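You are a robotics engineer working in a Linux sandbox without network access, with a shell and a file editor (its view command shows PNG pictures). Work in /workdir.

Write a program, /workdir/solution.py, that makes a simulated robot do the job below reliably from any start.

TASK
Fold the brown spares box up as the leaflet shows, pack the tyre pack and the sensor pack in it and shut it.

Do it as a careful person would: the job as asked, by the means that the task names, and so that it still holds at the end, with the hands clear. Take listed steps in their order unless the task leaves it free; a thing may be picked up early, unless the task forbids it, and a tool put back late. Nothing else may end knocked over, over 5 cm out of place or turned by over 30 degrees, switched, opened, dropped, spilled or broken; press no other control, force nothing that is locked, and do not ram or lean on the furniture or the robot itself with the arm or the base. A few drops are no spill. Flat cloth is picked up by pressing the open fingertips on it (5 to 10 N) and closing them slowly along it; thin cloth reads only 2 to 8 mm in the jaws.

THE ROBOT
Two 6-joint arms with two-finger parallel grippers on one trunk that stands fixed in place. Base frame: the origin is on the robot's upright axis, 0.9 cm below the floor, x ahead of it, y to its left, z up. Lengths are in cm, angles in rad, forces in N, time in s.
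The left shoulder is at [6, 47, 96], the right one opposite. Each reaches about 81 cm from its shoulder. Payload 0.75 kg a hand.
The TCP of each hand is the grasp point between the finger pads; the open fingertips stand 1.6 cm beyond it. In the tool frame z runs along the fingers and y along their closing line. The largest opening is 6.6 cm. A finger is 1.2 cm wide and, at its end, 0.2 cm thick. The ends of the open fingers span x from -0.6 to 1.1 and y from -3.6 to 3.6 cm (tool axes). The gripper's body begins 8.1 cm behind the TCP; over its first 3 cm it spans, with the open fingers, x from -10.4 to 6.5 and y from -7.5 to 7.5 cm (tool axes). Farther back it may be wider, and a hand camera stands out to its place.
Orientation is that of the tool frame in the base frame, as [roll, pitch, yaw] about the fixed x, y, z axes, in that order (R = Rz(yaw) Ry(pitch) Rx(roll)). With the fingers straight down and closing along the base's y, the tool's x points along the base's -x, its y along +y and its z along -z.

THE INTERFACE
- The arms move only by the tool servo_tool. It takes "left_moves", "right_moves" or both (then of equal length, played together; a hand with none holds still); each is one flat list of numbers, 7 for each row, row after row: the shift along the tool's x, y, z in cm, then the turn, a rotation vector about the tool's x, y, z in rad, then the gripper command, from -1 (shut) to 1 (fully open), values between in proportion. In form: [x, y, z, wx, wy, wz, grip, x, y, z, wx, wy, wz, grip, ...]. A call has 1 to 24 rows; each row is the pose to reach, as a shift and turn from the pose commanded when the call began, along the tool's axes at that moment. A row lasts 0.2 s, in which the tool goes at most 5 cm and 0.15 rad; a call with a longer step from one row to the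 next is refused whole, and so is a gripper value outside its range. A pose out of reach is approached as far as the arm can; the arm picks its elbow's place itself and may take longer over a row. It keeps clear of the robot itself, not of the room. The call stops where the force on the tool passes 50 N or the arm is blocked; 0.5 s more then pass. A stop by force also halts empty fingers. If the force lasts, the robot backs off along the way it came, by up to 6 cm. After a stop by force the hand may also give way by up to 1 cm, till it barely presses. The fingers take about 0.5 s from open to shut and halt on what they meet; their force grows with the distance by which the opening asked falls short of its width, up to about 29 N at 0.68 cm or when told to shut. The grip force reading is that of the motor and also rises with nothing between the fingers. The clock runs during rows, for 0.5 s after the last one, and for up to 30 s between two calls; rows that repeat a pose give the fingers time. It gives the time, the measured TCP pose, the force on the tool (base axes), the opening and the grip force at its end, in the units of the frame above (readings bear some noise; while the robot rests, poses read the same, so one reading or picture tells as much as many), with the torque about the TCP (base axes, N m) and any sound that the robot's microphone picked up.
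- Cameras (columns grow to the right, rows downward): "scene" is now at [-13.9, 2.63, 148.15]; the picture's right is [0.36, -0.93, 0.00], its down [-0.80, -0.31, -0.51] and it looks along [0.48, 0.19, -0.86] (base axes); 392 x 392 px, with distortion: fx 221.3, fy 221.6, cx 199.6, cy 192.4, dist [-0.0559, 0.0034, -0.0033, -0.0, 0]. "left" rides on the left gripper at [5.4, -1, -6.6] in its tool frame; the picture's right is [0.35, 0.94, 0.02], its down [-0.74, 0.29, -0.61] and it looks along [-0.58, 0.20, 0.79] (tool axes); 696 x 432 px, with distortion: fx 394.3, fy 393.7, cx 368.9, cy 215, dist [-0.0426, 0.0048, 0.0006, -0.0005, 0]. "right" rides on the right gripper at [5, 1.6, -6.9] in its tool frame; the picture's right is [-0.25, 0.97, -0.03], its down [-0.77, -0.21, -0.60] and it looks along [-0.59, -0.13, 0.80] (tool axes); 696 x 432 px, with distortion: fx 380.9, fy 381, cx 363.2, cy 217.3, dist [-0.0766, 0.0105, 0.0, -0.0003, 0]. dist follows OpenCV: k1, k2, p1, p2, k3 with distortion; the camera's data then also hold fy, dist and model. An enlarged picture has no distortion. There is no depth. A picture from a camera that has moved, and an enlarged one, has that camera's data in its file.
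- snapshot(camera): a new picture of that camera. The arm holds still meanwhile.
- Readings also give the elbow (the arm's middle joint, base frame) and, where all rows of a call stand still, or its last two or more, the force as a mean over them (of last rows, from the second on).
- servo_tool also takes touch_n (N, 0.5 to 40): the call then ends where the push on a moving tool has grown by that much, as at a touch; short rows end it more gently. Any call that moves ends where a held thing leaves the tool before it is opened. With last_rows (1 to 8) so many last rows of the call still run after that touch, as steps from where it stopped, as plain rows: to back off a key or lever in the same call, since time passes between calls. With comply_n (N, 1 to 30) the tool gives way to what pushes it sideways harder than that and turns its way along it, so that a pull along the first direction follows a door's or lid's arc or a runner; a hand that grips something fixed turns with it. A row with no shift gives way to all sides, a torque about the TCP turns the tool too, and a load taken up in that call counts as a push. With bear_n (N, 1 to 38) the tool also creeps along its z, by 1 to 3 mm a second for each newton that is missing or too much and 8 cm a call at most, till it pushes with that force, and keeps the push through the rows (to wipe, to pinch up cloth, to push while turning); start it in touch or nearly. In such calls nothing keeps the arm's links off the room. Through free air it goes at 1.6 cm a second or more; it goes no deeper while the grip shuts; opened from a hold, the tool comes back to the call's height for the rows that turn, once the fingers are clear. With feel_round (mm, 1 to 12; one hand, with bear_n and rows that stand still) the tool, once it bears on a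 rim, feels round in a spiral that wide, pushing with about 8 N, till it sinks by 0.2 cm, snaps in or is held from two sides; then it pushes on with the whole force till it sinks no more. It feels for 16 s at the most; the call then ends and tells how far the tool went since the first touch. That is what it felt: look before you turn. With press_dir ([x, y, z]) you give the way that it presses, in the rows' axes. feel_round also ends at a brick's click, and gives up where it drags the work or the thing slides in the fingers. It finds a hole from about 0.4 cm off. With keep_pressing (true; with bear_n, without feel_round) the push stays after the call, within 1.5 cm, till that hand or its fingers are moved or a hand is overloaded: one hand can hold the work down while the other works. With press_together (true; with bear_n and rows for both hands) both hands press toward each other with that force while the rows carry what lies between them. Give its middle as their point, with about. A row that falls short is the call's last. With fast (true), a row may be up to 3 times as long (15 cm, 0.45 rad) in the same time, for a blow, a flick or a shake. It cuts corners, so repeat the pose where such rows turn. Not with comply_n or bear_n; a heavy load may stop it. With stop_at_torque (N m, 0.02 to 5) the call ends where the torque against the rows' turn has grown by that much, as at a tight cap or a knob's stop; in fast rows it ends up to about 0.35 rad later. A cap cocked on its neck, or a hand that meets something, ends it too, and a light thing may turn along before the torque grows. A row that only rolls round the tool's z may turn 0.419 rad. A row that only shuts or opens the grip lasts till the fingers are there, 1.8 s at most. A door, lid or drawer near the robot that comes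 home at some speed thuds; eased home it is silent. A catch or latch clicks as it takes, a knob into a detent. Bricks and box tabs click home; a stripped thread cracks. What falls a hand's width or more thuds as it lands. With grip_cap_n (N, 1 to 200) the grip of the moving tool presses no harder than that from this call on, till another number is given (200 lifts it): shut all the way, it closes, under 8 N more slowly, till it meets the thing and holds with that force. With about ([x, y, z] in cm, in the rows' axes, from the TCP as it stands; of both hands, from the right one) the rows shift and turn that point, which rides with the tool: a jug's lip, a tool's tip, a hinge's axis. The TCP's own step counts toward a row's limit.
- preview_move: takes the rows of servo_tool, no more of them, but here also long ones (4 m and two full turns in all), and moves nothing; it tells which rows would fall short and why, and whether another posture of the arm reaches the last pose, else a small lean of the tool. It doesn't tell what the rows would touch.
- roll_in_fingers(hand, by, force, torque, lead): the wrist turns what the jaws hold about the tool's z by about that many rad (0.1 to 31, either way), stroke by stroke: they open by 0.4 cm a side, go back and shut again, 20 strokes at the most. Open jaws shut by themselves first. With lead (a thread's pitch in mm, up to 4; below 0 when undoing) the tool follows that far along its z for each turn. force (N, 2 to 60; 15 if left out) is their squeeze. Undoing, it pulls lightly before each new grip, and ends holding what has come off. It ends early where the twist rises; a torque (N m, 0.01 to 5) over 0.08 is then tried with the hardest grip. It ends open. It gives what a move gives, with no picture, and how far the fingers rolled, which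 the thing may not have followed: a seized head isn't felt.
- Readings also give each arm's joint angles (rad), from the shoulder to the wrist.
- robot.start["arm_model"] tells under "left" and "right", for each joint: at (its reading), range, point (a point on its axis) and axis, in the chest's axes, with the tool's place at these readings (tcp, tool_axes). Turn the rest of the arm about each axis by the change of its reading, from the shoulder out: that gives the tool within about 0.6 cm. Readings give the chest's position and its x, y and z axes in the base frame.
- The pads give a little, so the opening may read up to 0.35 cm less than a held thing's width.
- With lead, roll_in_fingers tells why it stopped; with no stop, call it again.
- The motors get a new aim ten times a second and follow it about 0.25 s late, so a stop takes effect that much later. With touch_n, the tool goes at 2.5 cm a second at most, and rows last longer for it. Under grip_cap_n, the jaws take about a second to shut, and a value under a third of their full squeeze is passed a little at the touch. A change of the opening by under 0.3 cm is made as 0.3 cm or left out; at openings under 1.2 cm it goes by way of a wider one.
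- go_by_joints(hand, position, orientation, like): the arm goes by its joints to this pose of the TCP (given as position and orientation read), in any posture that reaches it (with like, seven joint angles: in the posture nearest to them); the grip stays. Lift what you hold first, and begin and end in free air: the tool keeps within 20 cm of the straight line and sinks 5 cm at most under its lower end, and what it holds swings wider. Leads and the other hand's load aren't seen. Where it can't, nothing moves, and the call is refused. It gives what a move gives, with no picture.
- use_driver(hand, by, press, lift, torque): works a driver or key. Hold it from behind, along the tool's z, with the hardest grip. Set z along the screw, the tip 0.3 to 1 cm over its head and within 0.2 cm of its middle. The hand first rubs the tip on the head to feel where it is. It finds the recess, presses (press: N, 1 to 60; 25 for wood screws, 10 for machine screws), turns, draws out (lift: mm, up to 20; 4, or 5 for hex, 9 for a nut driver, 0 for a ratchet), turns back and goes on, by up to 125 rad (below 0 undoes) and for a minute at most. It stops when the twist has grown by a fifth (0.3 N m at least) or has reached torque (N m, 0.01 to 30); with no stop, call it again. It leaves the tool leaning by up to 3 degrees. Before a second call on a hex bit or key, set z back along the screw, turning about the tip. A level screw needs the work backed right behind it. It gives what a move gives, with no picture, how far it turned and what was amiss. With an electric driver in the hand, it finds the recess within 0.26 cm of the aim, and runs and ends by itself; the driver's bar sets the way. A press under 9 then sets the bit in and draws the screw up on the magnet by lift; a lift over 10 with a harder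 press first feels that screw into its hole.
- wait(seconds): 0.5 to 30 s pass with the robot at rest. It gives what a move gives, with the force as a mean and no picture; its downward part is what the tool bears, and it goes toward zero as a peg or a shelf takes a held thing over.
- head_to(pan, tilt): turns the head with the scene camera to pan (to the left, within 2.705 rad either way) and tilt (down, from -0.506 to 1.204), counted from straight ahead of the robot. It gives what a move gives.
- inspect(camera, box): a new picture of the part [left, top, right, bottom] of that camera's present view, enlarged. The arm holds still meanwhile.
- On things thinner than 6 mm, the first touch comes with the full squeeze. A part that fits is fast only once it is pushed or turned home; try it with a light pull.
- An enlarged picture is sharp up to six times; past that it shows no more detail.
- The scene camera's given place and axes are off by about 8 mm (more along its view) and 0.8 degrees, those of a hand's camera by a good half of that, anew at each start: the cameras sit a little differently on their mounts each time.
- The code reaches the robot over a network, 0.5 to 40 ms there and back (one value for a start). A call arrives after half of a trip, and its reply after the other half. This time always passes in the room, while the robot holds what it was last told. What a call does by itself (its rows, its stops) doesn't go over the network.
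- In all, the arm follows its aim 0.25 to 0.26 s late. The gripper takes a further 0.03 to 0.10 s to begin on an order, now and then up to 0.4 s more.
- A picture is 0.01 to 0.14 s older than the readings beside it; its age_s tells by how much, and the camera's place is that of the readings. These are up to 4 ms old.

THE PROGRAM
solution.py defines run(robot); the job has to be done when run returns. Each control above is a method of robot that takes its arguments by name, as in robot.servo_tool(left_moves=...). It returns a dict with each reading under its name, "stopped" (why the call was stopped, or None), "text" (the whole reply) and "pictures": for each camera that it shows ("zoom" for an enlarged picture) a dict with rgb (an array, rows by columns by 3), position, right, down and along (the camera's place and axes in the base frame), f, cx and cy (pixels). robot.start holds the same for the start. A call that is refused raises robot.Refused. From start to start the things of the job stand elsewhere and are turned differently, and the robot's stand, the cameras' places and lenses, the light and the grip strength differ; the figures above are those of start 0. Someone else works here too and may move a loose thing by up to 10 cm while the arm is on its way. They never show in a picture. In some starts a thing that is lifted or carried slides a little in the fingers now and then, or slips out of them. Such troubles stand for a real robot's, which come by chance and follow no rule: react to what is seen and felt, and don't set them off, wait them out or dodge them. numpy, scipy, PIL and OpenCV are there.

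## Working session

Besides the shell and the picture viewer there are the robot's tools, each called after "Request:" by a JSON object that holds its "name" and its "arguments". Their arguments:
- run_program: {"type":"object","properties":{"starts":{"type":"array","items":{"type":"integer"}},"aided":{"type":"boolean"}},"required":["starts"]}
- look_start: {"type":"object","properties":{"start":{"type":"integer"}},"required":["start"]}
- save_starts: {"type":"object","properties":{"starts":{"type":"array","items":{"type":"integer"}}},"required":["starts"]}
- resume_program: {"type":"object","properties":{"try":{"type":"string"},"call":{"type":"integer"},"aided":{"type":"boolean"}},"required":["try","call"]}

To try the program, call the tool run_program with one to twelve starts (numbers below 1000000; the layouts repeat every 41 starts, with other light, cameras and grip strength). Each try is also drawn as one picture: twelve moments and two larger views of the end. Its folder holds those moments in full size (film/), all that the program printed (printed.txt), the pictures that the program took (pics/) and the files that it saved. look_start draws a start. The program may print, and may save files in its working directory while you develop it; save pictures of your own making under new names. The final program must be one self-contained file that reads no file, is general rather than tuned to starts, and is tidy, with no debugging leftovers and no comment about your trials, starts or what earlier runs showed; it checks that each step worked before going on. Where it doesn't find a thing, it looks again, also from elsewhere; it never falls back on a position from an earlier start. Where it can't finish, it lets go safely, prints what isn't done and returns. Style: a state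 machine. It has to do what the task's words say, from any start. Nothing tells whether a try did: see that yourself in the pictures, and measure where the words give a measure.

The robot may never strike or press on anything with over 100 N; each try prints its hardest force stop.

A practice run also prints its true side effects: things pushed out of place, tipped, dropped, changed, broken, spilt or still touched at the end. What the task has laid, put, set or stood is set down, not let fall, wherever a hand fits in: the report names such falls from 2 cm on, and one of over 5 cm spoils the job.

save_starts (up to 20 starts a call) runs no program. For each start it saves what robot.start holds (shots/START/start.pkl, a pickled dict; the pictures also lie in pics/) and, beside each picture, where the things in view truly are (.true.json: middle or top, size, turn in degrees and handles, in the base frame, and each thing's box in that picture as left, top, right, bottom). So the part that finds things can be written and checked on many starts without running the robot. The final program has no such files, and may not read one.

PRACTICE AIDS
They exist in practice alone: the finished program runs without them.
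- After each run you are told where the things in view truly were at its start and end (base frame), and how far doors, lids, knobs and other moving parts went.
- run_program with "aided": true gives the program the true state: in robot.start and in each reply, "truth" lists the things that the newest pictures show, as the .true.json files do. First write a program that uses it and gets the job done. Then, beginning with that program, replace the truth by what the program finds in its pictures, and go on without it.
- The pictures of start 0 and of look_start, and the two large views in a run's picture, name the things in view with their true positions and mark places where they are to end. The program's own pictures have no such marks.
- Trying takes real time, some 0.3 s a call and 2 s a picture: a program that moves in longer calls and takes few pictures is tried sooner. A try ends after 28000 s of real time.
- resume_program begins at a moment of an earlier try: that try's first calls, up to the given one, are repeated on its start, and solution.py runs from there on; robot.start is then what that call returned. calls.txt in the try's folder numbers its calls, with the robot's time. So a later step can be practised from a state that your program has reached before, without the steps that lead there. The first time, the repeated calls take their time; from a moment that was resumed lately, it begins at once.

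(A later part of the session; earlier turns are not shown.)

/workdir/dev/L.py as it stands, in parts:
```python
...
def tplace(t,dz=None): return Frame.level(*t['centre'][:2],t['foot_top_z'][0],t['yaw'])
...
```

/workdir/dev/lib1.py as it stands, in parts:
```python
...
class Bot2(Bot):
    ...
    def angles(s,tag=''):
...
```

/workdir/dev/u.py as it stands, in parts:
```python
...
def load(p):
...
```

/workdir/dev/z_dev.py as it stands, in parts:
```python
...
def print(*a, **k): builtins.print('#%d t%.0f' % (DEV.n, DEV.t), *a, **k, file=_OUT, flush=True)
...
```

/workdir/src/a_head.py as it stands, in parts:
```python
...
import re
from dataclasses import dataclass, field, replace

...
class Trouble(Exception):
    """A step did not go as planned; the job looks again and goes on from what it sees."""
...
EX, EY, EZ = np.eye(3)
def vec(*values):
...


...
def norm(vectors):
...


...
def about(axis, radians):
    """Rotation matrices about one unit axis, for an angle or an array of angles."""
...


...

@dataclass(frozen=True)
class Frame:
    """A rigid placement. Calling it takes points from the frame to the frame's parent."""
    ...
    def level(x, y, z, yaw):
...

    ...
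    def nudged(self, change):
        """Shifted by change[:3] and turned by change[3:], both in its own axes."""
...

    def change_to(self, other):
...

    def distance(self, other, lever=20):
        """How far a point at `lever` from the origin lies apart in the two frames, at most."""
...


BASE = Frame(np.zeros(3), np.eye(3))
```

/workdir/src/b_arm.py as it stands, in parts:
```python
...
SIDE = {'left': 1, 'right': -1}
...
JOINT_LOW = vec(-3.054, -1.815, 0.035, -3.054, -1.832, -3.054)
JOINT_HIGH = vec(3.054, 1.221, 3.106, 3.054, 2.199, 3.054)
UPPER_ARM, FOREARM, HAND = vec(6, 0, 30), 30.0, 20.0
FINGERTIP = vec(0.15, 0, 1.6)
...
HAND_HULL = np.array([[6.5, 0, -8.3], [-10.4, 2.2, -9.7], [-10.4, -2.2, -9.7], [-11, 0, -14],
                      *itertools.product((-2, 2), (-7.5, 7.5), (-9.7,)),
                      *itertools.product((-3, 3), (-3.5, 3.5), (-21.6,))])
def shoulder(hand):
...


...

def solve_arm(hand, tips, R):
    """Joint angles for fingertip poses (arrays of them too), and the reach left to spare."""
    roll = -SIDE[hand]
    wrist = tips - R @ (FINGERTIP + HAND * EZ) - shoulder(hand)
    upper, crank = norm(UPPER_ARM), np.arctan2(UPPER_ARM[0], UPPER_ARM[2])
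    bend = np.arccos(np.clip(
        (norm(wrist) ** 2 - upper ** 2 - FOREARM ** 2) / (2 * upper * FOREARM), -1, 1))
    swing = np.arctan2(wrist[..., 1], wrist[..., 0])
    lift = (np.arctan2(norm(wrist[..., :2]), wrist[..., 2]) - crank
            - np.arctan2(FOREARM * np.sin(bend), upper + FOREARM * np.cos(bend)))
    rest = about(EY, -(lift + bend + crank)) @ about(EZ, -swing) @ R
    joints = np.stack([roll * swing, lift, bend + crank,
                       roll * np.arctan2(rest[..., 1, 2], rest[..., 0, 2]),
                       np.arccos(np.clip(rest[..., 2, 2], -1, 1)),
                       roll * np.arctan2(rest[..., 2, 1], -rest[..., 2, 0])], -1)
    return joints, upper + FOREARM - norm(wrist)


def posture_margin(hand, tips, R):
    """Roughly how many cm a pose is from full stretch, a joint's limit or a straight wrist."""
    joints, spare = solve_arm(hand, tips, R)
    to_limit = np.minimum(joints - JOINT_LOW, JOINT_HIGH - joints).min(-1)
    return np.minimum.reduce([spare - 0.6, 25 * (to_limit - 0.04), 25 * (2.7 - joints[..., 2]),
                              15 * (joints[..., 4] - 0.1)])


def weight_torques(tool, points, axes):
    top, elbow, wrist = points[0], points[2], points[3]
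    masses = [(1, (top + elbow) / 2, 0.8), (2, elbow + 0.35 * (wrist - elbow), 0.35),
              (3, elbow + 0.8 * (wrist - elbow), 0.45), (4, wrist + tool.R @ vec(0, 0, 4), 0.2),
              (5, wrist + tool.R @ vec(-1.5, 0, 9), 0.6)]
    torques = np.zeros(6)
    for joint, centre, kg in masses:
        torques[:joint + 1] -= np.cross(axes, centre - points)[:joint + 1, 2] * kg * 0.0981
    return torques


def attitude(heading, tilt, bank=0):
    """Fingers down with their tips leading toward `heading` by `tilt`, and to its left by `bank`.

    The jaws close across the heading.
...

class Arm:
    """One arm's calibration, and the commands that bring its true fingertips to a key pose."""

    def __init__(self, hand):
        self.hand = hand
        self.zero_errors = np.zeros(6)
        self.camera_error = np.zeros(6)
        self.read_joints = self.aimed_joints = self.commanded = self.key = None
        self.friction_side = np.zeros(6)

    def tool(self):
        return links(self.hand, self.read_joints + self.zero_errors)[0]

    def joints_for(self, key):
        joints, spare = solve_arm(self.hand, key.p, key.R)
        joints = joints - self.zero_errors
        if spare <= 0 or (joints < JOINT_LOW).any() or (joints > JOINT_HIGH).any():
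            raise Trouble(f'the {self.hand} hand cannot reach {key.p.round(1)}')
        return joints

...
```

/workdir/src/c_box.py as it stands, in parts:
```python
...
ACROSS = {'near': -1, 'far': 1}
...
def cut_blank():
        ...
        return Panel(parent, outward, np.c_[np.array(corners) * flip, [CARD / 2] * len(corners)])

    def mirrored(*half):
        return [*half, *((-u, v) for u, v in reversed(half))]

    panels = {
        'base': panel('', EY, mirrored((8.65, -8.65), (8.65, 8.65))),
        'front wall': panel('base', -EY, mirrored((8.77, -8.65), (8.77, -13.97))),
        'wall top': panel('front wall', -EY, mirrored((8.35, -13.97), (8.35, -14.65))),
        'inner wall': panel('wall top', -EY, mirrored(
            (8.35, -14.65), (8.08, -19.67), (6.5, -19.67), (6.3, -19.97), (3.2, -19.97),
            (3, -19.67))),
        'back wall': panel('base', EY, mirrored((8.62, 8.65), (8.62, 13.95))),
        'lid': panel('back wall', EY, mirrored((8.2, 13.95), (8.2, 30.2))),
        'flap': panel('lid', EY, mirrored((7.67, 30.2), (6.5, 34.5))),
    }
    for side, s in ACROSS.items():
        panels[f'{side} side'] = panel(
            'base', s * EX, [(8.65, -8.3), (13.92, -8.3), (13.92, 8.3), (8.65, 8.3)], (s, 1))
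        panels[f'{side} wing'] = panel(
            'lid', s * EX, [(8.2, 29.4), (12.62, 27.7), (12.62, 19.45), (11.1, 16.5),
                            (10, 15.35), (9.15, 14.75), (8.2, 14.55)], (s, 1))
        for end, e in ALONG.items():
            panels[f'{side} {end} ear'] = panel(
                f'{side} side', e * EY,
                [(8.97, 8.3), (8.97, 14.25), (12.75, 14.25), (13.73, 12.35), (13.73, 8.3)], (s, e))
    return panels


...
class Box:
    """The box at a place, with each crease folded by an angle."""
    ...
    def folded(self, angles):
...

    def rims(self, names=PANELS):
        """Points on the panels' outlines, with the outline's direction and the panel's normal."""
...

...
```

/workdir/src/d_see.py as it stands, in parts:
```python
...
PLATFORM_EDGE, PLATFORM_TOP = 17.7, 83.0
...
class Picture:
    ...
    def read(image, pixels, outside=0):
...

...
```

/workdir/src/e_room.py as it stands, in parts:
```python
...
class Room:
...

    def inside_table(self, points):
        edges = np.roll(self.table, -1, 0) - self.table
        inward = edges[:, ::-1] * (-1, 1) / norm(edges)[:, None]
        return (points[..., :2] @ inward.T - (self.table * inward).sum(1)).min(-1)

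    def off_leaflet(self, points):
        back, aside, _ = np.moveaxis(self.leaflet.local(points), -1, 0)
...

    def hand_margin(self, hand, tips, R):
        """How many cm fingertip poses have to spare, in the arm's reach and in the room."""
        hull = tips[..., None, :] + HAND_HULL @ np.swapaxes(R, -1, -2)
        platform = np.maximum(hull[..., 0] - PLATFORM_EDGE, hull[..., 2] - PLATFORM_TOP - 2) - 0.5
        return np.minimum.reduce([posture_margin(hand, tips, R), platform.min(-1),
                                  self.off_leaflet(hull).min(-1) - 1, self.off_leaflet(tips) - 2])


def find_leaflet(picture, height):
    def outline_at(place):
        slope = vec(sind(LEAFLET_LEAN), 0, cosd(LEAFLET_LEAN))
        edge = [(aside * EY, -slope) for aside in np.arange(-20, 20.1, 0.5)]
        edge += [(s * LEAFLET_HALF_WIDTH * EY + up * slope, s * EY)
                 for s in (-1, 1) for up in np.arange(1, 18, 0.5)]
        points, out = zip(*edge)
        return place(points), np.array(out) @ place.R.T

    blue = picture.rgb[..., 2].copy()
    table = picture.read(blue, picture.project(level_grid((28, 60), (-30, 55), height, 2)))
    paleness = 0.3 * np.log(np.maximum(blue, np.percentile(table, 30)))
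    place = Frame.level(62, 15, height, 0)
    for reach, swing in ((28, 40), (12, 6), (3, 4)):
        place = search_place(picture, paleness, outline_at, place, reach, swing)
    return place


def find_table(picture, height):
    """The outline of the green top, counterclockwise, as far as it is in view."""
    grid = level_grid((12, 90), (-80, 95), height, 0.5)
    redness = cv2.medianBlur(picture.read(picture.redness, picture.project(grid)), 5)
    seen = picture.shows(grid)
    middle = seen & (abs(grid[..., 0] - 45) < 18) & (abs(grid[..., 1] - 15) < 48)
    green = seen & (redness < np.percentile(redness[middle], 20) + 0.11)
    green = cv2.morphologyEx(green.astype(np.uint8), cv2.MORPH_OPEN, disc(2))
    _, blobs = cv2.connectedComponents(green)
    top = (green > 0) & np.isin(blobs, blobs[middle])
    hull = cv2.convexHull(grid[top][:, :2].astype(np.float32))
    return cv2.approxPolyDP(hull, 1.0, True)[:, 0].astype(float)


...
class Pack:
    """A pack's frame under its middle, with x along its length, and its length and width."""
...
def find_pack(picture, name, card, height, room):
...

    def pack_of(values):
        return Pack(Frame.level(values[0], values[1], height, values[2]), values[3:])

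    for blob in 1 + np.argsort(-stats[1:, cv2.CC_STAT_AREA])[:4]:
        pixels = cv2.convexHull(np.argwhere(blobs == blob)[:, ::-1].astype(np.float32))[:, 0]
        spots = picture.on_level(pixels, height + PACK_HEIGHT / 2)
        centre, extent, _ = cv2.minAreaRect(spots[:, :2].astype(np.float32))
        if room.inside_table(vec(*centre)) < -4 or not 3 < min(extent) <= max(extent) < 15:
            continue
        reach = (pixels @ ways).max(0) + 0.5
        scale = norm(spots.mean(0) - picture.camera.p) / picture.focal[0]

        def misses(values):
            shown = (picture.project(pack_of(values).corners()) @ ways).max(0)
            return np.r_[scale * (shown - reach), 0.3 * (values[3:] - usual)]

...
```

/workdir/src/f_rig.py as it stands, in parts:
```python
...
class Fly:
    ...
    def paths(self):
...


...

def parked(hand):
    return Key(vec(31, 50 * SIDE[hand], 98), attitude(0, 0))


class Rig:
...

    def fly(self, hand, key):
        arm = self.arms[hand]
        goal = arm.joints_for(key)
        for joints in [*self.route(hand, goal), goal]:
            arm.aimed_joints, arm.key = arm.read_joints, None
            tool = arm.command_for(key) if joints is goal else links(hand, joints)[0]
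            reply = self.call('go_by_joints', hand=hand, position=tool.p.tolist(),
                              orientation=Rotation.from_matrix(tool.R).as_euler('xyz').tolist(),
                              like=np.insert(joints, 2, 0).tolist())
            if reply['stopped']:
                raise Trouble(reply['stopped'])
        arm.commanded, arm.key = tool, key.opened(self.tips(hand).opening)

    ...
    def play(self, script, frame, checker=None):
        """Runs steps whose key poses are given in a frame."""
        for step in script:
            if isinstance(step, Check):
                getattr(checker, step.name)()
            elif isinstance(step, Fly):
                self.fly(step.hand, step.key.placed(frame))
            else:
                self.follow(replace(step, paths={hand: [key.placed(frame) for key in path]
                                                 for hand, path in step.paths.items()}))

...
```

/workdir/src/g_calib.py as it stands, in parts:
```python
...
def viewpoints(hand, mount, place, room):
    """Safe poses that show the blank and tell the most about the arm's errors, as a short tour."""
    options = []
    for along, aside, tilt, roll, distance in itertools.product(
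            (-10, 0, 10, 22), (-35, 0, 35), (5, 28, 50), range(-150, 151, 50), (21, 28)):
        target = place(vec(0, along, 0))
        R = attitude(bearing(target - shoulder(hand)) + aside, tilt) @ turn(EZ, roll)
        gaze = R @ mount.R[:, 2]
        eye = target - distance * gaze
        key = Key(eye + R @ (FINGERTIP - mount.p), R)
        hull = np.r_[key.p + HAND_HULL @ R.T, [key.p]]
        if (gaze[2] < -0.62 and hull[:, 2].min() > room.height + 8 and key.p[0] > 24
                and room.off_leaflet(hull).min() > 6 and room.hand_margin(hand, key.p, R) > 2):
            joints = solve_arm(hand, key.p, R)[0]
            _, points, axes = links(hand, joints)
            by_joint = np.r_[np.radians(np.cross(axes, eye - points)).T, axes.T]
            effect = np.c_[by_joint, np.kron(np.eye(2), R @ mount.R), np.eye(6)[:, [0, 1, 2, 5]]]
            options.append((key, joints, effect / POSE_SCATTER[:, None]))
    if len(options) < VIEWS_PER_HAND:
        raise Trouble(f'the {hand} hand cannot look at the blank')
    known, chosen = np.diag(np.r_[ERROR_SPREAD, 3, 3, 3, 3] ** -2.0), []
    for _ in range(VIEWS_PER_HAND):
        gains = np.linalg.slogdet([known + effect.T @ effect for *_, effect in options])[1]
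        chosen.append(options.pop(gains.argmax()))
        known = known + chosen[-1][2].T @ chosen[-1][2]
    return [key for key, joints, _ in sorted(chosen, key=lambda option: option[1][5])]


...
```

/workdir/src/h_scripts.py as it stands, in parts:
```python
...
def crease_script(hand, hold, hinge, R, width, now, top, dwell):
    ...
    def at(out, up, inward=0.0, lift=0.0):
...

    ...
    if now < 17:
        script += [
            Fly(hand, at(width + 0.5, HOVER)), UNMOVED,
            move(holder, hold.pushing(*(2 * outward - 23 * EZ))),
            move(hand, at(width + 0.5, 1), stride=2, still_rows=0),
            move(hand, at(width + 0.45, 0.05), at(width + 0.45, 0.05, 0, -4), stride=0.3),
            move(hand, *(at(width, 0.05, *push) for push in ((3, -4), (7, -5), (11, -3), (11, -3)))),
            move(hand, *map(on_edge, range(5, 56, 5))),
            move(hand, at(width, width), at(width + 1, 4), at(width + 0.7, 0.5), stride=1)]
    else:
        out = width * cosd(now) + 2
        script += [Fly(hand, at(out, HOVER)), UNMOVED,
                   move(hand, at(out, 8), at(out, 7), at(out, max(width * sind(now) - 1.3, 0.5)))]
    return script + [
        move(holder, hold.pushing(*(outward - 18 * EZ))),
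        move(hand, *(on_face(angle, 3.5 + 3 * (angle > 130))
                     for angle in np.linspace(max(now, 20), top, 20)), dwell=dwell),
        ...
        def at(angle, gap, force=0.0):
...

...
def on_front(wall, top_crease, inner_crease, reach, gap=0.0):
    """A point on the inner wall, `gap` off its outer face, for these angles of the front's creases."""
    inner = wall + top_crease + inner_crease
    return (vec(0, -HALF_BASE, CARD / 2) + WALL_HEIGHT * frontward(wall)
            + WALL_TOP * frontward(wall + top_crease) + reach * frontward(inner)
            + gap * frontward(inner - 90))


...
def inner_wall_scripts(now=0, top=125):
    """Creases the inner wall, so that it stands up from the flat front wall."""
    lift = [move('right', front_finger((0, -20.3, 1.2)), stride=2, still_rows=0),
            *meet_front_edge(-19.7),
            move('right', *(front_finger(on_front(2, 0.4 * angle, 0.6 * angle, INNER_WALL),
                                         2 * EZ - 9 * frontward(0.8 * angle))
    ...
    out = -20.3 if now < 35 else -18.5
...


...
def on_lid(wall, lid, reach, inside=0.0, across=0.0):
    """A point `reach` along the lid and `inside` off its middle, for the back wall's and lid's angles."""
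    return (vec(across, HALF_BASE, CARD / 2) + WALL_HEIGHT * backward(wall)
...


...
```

```bash
cd /workdir/src && python3 - <<'EOF'
s=open('b_arm.py').read()
a=s.index('def solve_arm'); b=s.index('def weight_torques')
s=s[:a]+'''def solve_arm(hand, tips, R):
    """Joint angles for fingertip poses (arrays of them too), and the reach left to spare."""
    roll = -SIDE[hand]
    wrist = tips - R @ (FINGERTIP + HAND * EZ) - shoulder(hand)
    upper, crank = norm(UPPER_ARM), np.arctan2(UPPER_ARM[0], UPPER_ARM[2])
    bend = np.arccos(np.clip(
        (norm(wrist) ** 2 - upper ** 2 - FOREARM ** 2) / (2 * upper * FOREARM), -1, 1))
    swing = np.arctan2(wrist[..., 1], wrist[..., 0])
    lift = (np.arctan2(norm(wrist[..., :2]), wrist[..., 2]) - crank
            - np.arctan2(FOREARM * np.sin(bend), upper + FOREARM * np.cos(bend)))
    rest = about(EY, -(lift + bend + crank)) @ about(EZ, -swing) @ R
    joints = np.stack([roll * swing, lift, bend + crank,
                       roll * np.arctan2(rest[..., 1, 2], rest[..., 0, 2]),
                       np.arccos(np.clip(rest[..., 2, 2], -1, 1)),
                       roll * np.arctan2(rest[..., 2, 1], -rest[..., 2, 0])], -1)
    return joints, upper + FOREARM - norm(wrist)


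def with_wrist_flipped(joints):
    """The other posture for the same pose: the wrist bent the other way."""
    return (joints * (1, 1, 1, 1, -1, 1) + np.pi * vec(1, 1, 1, 2, 1, 2)) % (2 * np.pi) - np.pi


def posture_margins(hand, tips, R):
    """Roughly how many cm a run of poses stays from full stretch, limits and a straight wrist.

    The run goes along the last axis of the poses. The margins are for the plain wrist, then for
    the flipped one.
    """
    plain, spare = solve_arm(hand, tips, R)
    common = np.minimum.reduce([spare - 0.6, 25 * (2.7 - plain[..., 2]), 15 * (plain[..., 4] - 0.1)])
    margins = []
    for joints in (plain, with_wrist_flipped(plain)):
        to_limit = np.minimum(joints - JOINT_LOW, JOINT_HIGH - joints).min(-1)
        wraps = np.ptp(joints, axis=-2).max(-1) > 4.5
        margins.append(np.minimum(common, 25 * (to_limit - 0.08)).min(-1) - 20 * wraps)
    return np.array(margins)


'''+s[b:]
s=s.replace('''        self.friction_side = np.zeros(6)
''','''        self.friction_side = np.zeros(6)
        self.flipped = False
''').replace('''        joints = joints - self.zero_errors
''','''        joints = (with_wrist_flipped(joints) if self.flipped else joints) - self.zero_errors
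''').replace('''    def joints_for(''','''    def choose_wrist(self, keys):
        plain, flipped = posture_margins(self.hand, *stacked(keys))
        self.flipped = plain < min(flipped, 2.5)

    def joints_for(''').replace('''class Arm:''','''def stacked(keys):
    return np.array([key.p for key in keys]), np.array([key.R for key in keys])


class Arm:''')
open('b_arm.py','w').write(s)
s=open('e_room.py').read()
a=s.index('    def hand_margin'); b=s.index('def find_leaflet')
s=s[:a]+'''    def hand_margin(self, hand, tips, R):
        """How many cm a run of fingertip poses has to spare, in the arm's reach and in the room."""
        hull = tips[..., None, :] + HAND_HULL @ np.swapaxes(R, -1, -2)
        platform = np.maximum(hull[..., 0] - PLATFORM_EDGE, hull[..., 2] - PLATFORM_TOP - 2) - 0.3
        clear = np.minimum(np.minimum(platform, self.off_leaflet(hull) - 1).min(-1),
                           self.off_leaflet(tips) - 2)
        return np.minimum(posture_margins(hand, tips, R).max(0), clear.min(-1))


'''+s[b:]
s=s.replace('''    def inside_table(self, points):
        edges = np.roll(self.table, -1, 0) - self.table
        inward = edges[:, ::-1] * (-1, 1) / norm(edges)[:, None]
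        return (points[..., :2] @ inward.T - (self.table * inward).sum(1)).min(-1)

''','').replace('''@dataclass
class Room:''','''def hull_of(points, tolerance=0.3):
    """The outline round points as seen from above, counterclockwise."""
    hull = cv2.convexHull(np.asarray(points, np.float32)[:, :2].copy())
    return cv2.approxPolyDP(hull, tolerance, True)[:, 0].astype(float)


def depth_inside(outline, points):
    edges = np.roll(outline, -1, 0) - outline
    inward = edges[:, ::-1] * (-1, 1) / norm(edges)[:, None]
    return (points[..., :2] @ inward.T - (outline * inward).sum(1)).min(-1)


@dataclass
class Room:''').replace("room.inside_table(vec(*centre))","depth_inside(room.table, vec(*centre))").replace('''    top = (green > 0) & np.isin(blobs, blobs[middle])
    hull = cv2.convexHull(grid[top][:, :2].astype(np.float32))
    return cv2.approxPolyDP(hull, 1.0, True)[:, 0].astype(float)
''','''    return hull_of(grid[(green > 0) & np.isin(blobs, blobs[middle])], 1.0)
''')
open('e_room.py','w').write(s)
s=open('g_calib.py').read()
s=s.replace("room.hand_margin(hand, key.p, R) > 2):\n            joints = solve_arm(hand, key.p, R)[0]\n","room.hand_margin(hand, *stacked([key])) > 2\n                and posture_margins(hand, *stacked([key]))[0] > 2.5):\n            joints = solve_arm(hand, key.p, R)[0]\n")
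open('g_calib.py','w').write(s)
s=open('f_rig.py').read()
s=s.replace('''    def fly(self, hand, key):
        arm = self.arms[hand]
''','''    def fly(self, hand, key, keys_to_come=()):
        arm = self.arms[hand]
        arm.choose_wrist([key, *keys_to_come])
''').replace('''                self.fly(step.hand, step.key.placed(frame))''','''                self.fly(step.hand, step.key.placed(frame),
                         [key.placed(frame) for key in keys_of(script, step.hand)])''').replace('''def parked(''','''def keys_of(script, hand):
    return [key for step in script for key in step.paths.get(hand, ())]


def parked(''')
open('f_rig.py','w').write(s)
s=open('h_scripts.py').read()
s=s.replace("at(width + 1, 4), at(width + 0.7, 0.5)","at(width + 0.5, 4), at(width + 0.5, 0.5)")
open('h_scripts.py','w').write(s)
EOF
cat > i_plan.py <<'EOF'
# ---------------------------------------------------------------- where to work

COMFORT = 2.5
SHIFT_COST = 4.0
IMPOSSIBLE = 100.0


@dataclass(frozen=True)
class Fold:
    """A stage of the folding: its scripts, best first, and the crease angles that it leaves."""
    scripts: object
    leaves: dict


def folds_in_order():
    folds = {f'{side} side': Fold(partial(side_scripts, side), {f'{side} side': 87})
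             for side in ('far', 'near')}
    for end, side in itertools.product(('back', 'front'), ACROSS):
        folds[f'{side} {end} ear'] = Fold(partial(ear_scripts, side, end), {f'{side} {end} ear': 88})
    folds['inner wall'] = Fold(inner_wall_scripts, {'wall top': 55, 'inner wall': 8})
    folds['front wall'] = Fold(front_wall_scripts, {'front wall': 21})
    folds['roll'] = Fold(roll_scripts, {'front wall': 90, 'wall top': 75, 'inner wall': 104})
    folds['lock'] = Fold(lock_scripts, {'wall top': 81, 'inner wall': 99})
    for side in ACROSS:
        folds[f'{side} wing'] = Fold(partial(wing_scripts, side), {f'{side} wing': 93})
    folds['flap'] = Fold(flap_scripts, {'flap': 58})
    folds['lid'] = Fold(lid_lift_scripts, {'back wall': 20})
    folds['back wall'] = Fold(back_wall_scripts, {'back wall': 45})
    folds['shut'] = Fold(shut_scripts, {'back wall': 90, 'lid': 90, 'flap': 88})
    return folds


FOLDS = folds_in_order()


def script_margin(script, room, places):
    """How many cm a script has to spare with its frame at each of the places."""
    origins, turns = stacked(places)
    margin = np.full(len(places), np.inf)
    for hand in SIDE:
        keys = {tuple(np.round(np.r_[key.p / (0.7, 2, 2), 6 * key.R[:, 2]])): key
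                for key in keys_of(script, hand)}
        if keys:
            tips, R = stacked(keys.values())
            margin = np.minimum(margin, room.hand_margin(
                hand, origins[:, None] + tips @ np.swapaxes(turns, 1, 2), turns[:, None] @ R))
    return margin


def unease(margin):
    return np.clip(COMFORT - margin, 0, 20) ** 2 + IMPOSSIBLE * (margin < 0)


def script_costs(scripts, room, places):
    return np.array([unease(script_margin(script, room, places)) + 0.25 * rank
                     for rank, script in enumerate(scripts)])


def best_script(scripts, room, place):
    scripts = list(scripts)
    costs = script_costs(scripts, room, [place])[:, 0]
    if costs.min() >= IMPOSSIBLE:
        raise Trouble('the hands have no room for the next step')
    return scripts[costs.argmin()]


def way_between(start, end, count):
    change = start.change_to(end)
    return [start.nudged(part * change) for part in np.linspace(0, 1, count)]


class Planner:
    """Chooses places for the box where the arms reach and the leaflet and the platform are clear."""

    def __init__(self, room):
        self.room = room
        self.places = [Frame.level(x, y, room.height, yaw) for x, y, yaw in itertools.product(
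            np.arange(30, 47, 1.25), np.arange(-16, 13, 2), np.arange(-24, 25, 6))]
        self.shapes, angles = {}, {}
        for name, fold in FOLDS.items():
            self.shapes[name] = Box(BASE, angles).rims()[0][::8]
            angles.update(fold.leaves)
        self.costs = {name: self.cost(name, self.places) for name in FOLDS}

    def cost(self, name, places):
        origins, turns = stacked(places)

        def placed(points):
            return origins[:, None] + points @ np.swapaxes(turns, 1, 2)

        resting = placed(np.array(list(itertools.product((-8, 8), (-14, 28), (0,)))))
        fits = np.minimum(self.room.off_leaflet(placed(self.shapes[name])).min(1) - 1,
                          depth_inside(self.room.table, resting).min(1) + 3)
        return script_costs(FOLDS[name].scripts(), self.room, places).min(0) + unease(fits)

    def place_for(self, names, box, packs):
        """Where the box should lie for the first of these folds, with few shifts for all of them."""
        origins, turns = stacked(self.places + [box.place])
        total = np.zeros(len(origins))
        for name in reversed(names):
            total = (np.r_[self.costs[name], self.cost(name, [box.place])]
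                     + np.minimum(total, total.min() + SHIFT_COST))
        for pack in packs:
            local = np.einsum('ni,nij->nj', pack.place.p - origins, turns)
            total += np.clip(depth_inside(hull_of(self.shapes[names[0]]), local) + 7, 0, 20) ** 0.3
        total[:-1] += SHIFT_COST + [0.05 * box.place.distance(place) for place in self.places] * np.ones(1)
        for index in np.argsort(total):
            if index == len(self.places) or self.can_slide(box, self.places[index]):
                return (self.places + [box.place])[index]

    def can_slide(self, box, goal):
        shape = box.place.local(box.rims()[0][::4])
        gaps = [self.room.off_leaflet(place(shape)).min() for place in way_between(box.place, goal, 8)]
        return min(gaps) >= min(gaps[0], 2) - 0.1


EOF
sed -i 's/^from dataclasses import dataclass, field, replace/&\nfrom functools import partial/' a_head.py
sed -i 's/SHIFT_COST + \[0.05 \* box.place.distance(place) for place in self.places\] \* np.ones(1)/SHIFT_COST + 0.05 * vec(*map(box.place.distance, self.places))/' i_plan.py
cd /workdir; cat > dev/p1.py <<'EOF'
import sys; sys.path.insert(0,'/workdir/dev')
from L import *
R=pickle.load(open('/workdir/dev/rooms.pkl','rb'))
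for i in map(int,sys.argv[1:]):
    bp,by,table,lp,ly,pk=R[i]
    if i==18: lp,ly=(72.2,-.4,74),-6
    if i==14: lp,ly=(53,18,74),-15
    room=Room(bp[2],table,Frame.level(*lp,ly)); t0=time.time(); pl=Planner(room); box=Box(Frame.level(*bp,by)); names=list(FOLDS)
    packs=[Pack(tplace(t),vec(*t['size'][:2])) for t in pk.values()]; o=[]
    for k,n in enumerate(names):
        p=pl.place_for(names[k:],box,packs)
        if p is not box.place: o.append('[%s: %.0f %.0f %.0f]'%(n,*p.p[:2],p.yaw)); box=box.at(p)
        sc=list(FOLDS[n].scripts()); c=script_costs(sc,room,[p])[:,0]; m=script_margin(sc[c.argmin()],room,[p])[0]
        if c.argmin()>3 or m<1.5 or pl.cost(n,[p])[0]>3: o.append('%s:%d/%.1f/%.0f'%(''.join(w[0] for w in n.split()),c.argmin(),m,pl.cost(n,[p])[0]))
        box=box.folded(FOLDS[n].leaves)
    print(i,bp[:2],by,'%.0fs'%(time.time()-t0),*o,flush=True)
EOF
(python3 dev/p1.py 0 1 2 3 4 5 6 7 8 9 > /tmp/o1 &  python3 dev/p1.py 10 11 12 13 14 15 16 17 18 19 > /tmp/o2; wait); cat /tmp/o1 /tmp/o2
```

```text
0 [38.1 27.9] 22.0 8s [far side: 41 -6 6]
1 [46.5  9.9] -9.0 8s fs:11/1.8/3 [inner wall: 46 -10 12]
2 [30.7 18.8] 6.0 8s [far side: 30 12 0] [near side: 40 -12 18] nbe:6/2.5/2 [near wing: 34 -16 -6] nw:4/1.7/3 [far wing: 31 -2 0]
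3 [42.1  2.9] -10.0 8s [near wing: 36 -4 -6]
4 [43.3  7.8] 16.0 8s [far side: 38 8 12] nbe:7/2.2/2 [roll: 38 -6 -6]
5 [38.3 27.9] 14.0 8s [far side: 40 -6 0]
6 [31.9 16.6] -5.0 8s [near side: 41 12 6] ffe:5/2.8/1 [inner wall: 41 -6 6]
7 [35.3 15.5] 11.0 8s fs:1/1.3/2 ns:10/2.2/3 [near back ear: 42 -12 12] nw:4/1.4/2
8 [35.6  9.8] -29.0 8s fs:0/3.5/3 [near side: 42 12 -18] iw:0/1.5/1 [roll: 36 -2 -6]
9 [38.7  4.1] 15.0 8s ns:0/1.4/1 nbe:6/2.0/2 [far front ear: 35 -2 -6]
10 [27.5 10.9] 4.0 8s [far side: 31 8 0] [near side: 38 4 12] nbe:7/2.2/2 [near wing: 34 -8 -6] nw:4/1.7/4 [far wing: 35 -8 6]
11 [37.3 11.6] 26.0 8s [far side: 38 12 12] nbe:7/2.2/2 ffe:4/2.6/1 iw:0/1.2/2 fw:0/1.4/1 [roll: 35 -2 -6]
12 [49.3 21.4] -15.0 8s [far side: 40 -8 0]
13 [32.4  9.2] -16.0 8s [far side: 34 10 -12] [near side: 40 12 0] iw:0/1.4/1 [roll: 36 -4 -6]
14 [35.5 11.8] -8.0 8s [far side: 31 12 0] [near side: 36 12 -6] ns:11/1.9/3 nfe:6/2.4/2 [far front ear: 34 -2 -6] nw:4/1.2/3 s:0/1.0/2
15 [36.1 11.3] -2.0 8s [near side: 40 -6 0]
16 [31.4  7.1] 5.0 8s [far side: 31 8 0] [near side: 41 -8 6]
17 [41.1  6.8] 3.0 8s [roll: 36 -4 -6]
18 [39.9  3.4] 6.0 8s [near wing: 40 -6 0]
19 [31.2 11.1] 5.0 8s fs:1/3.8/4 [near side: 42 -12 12] nw:4/1.4/2
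```

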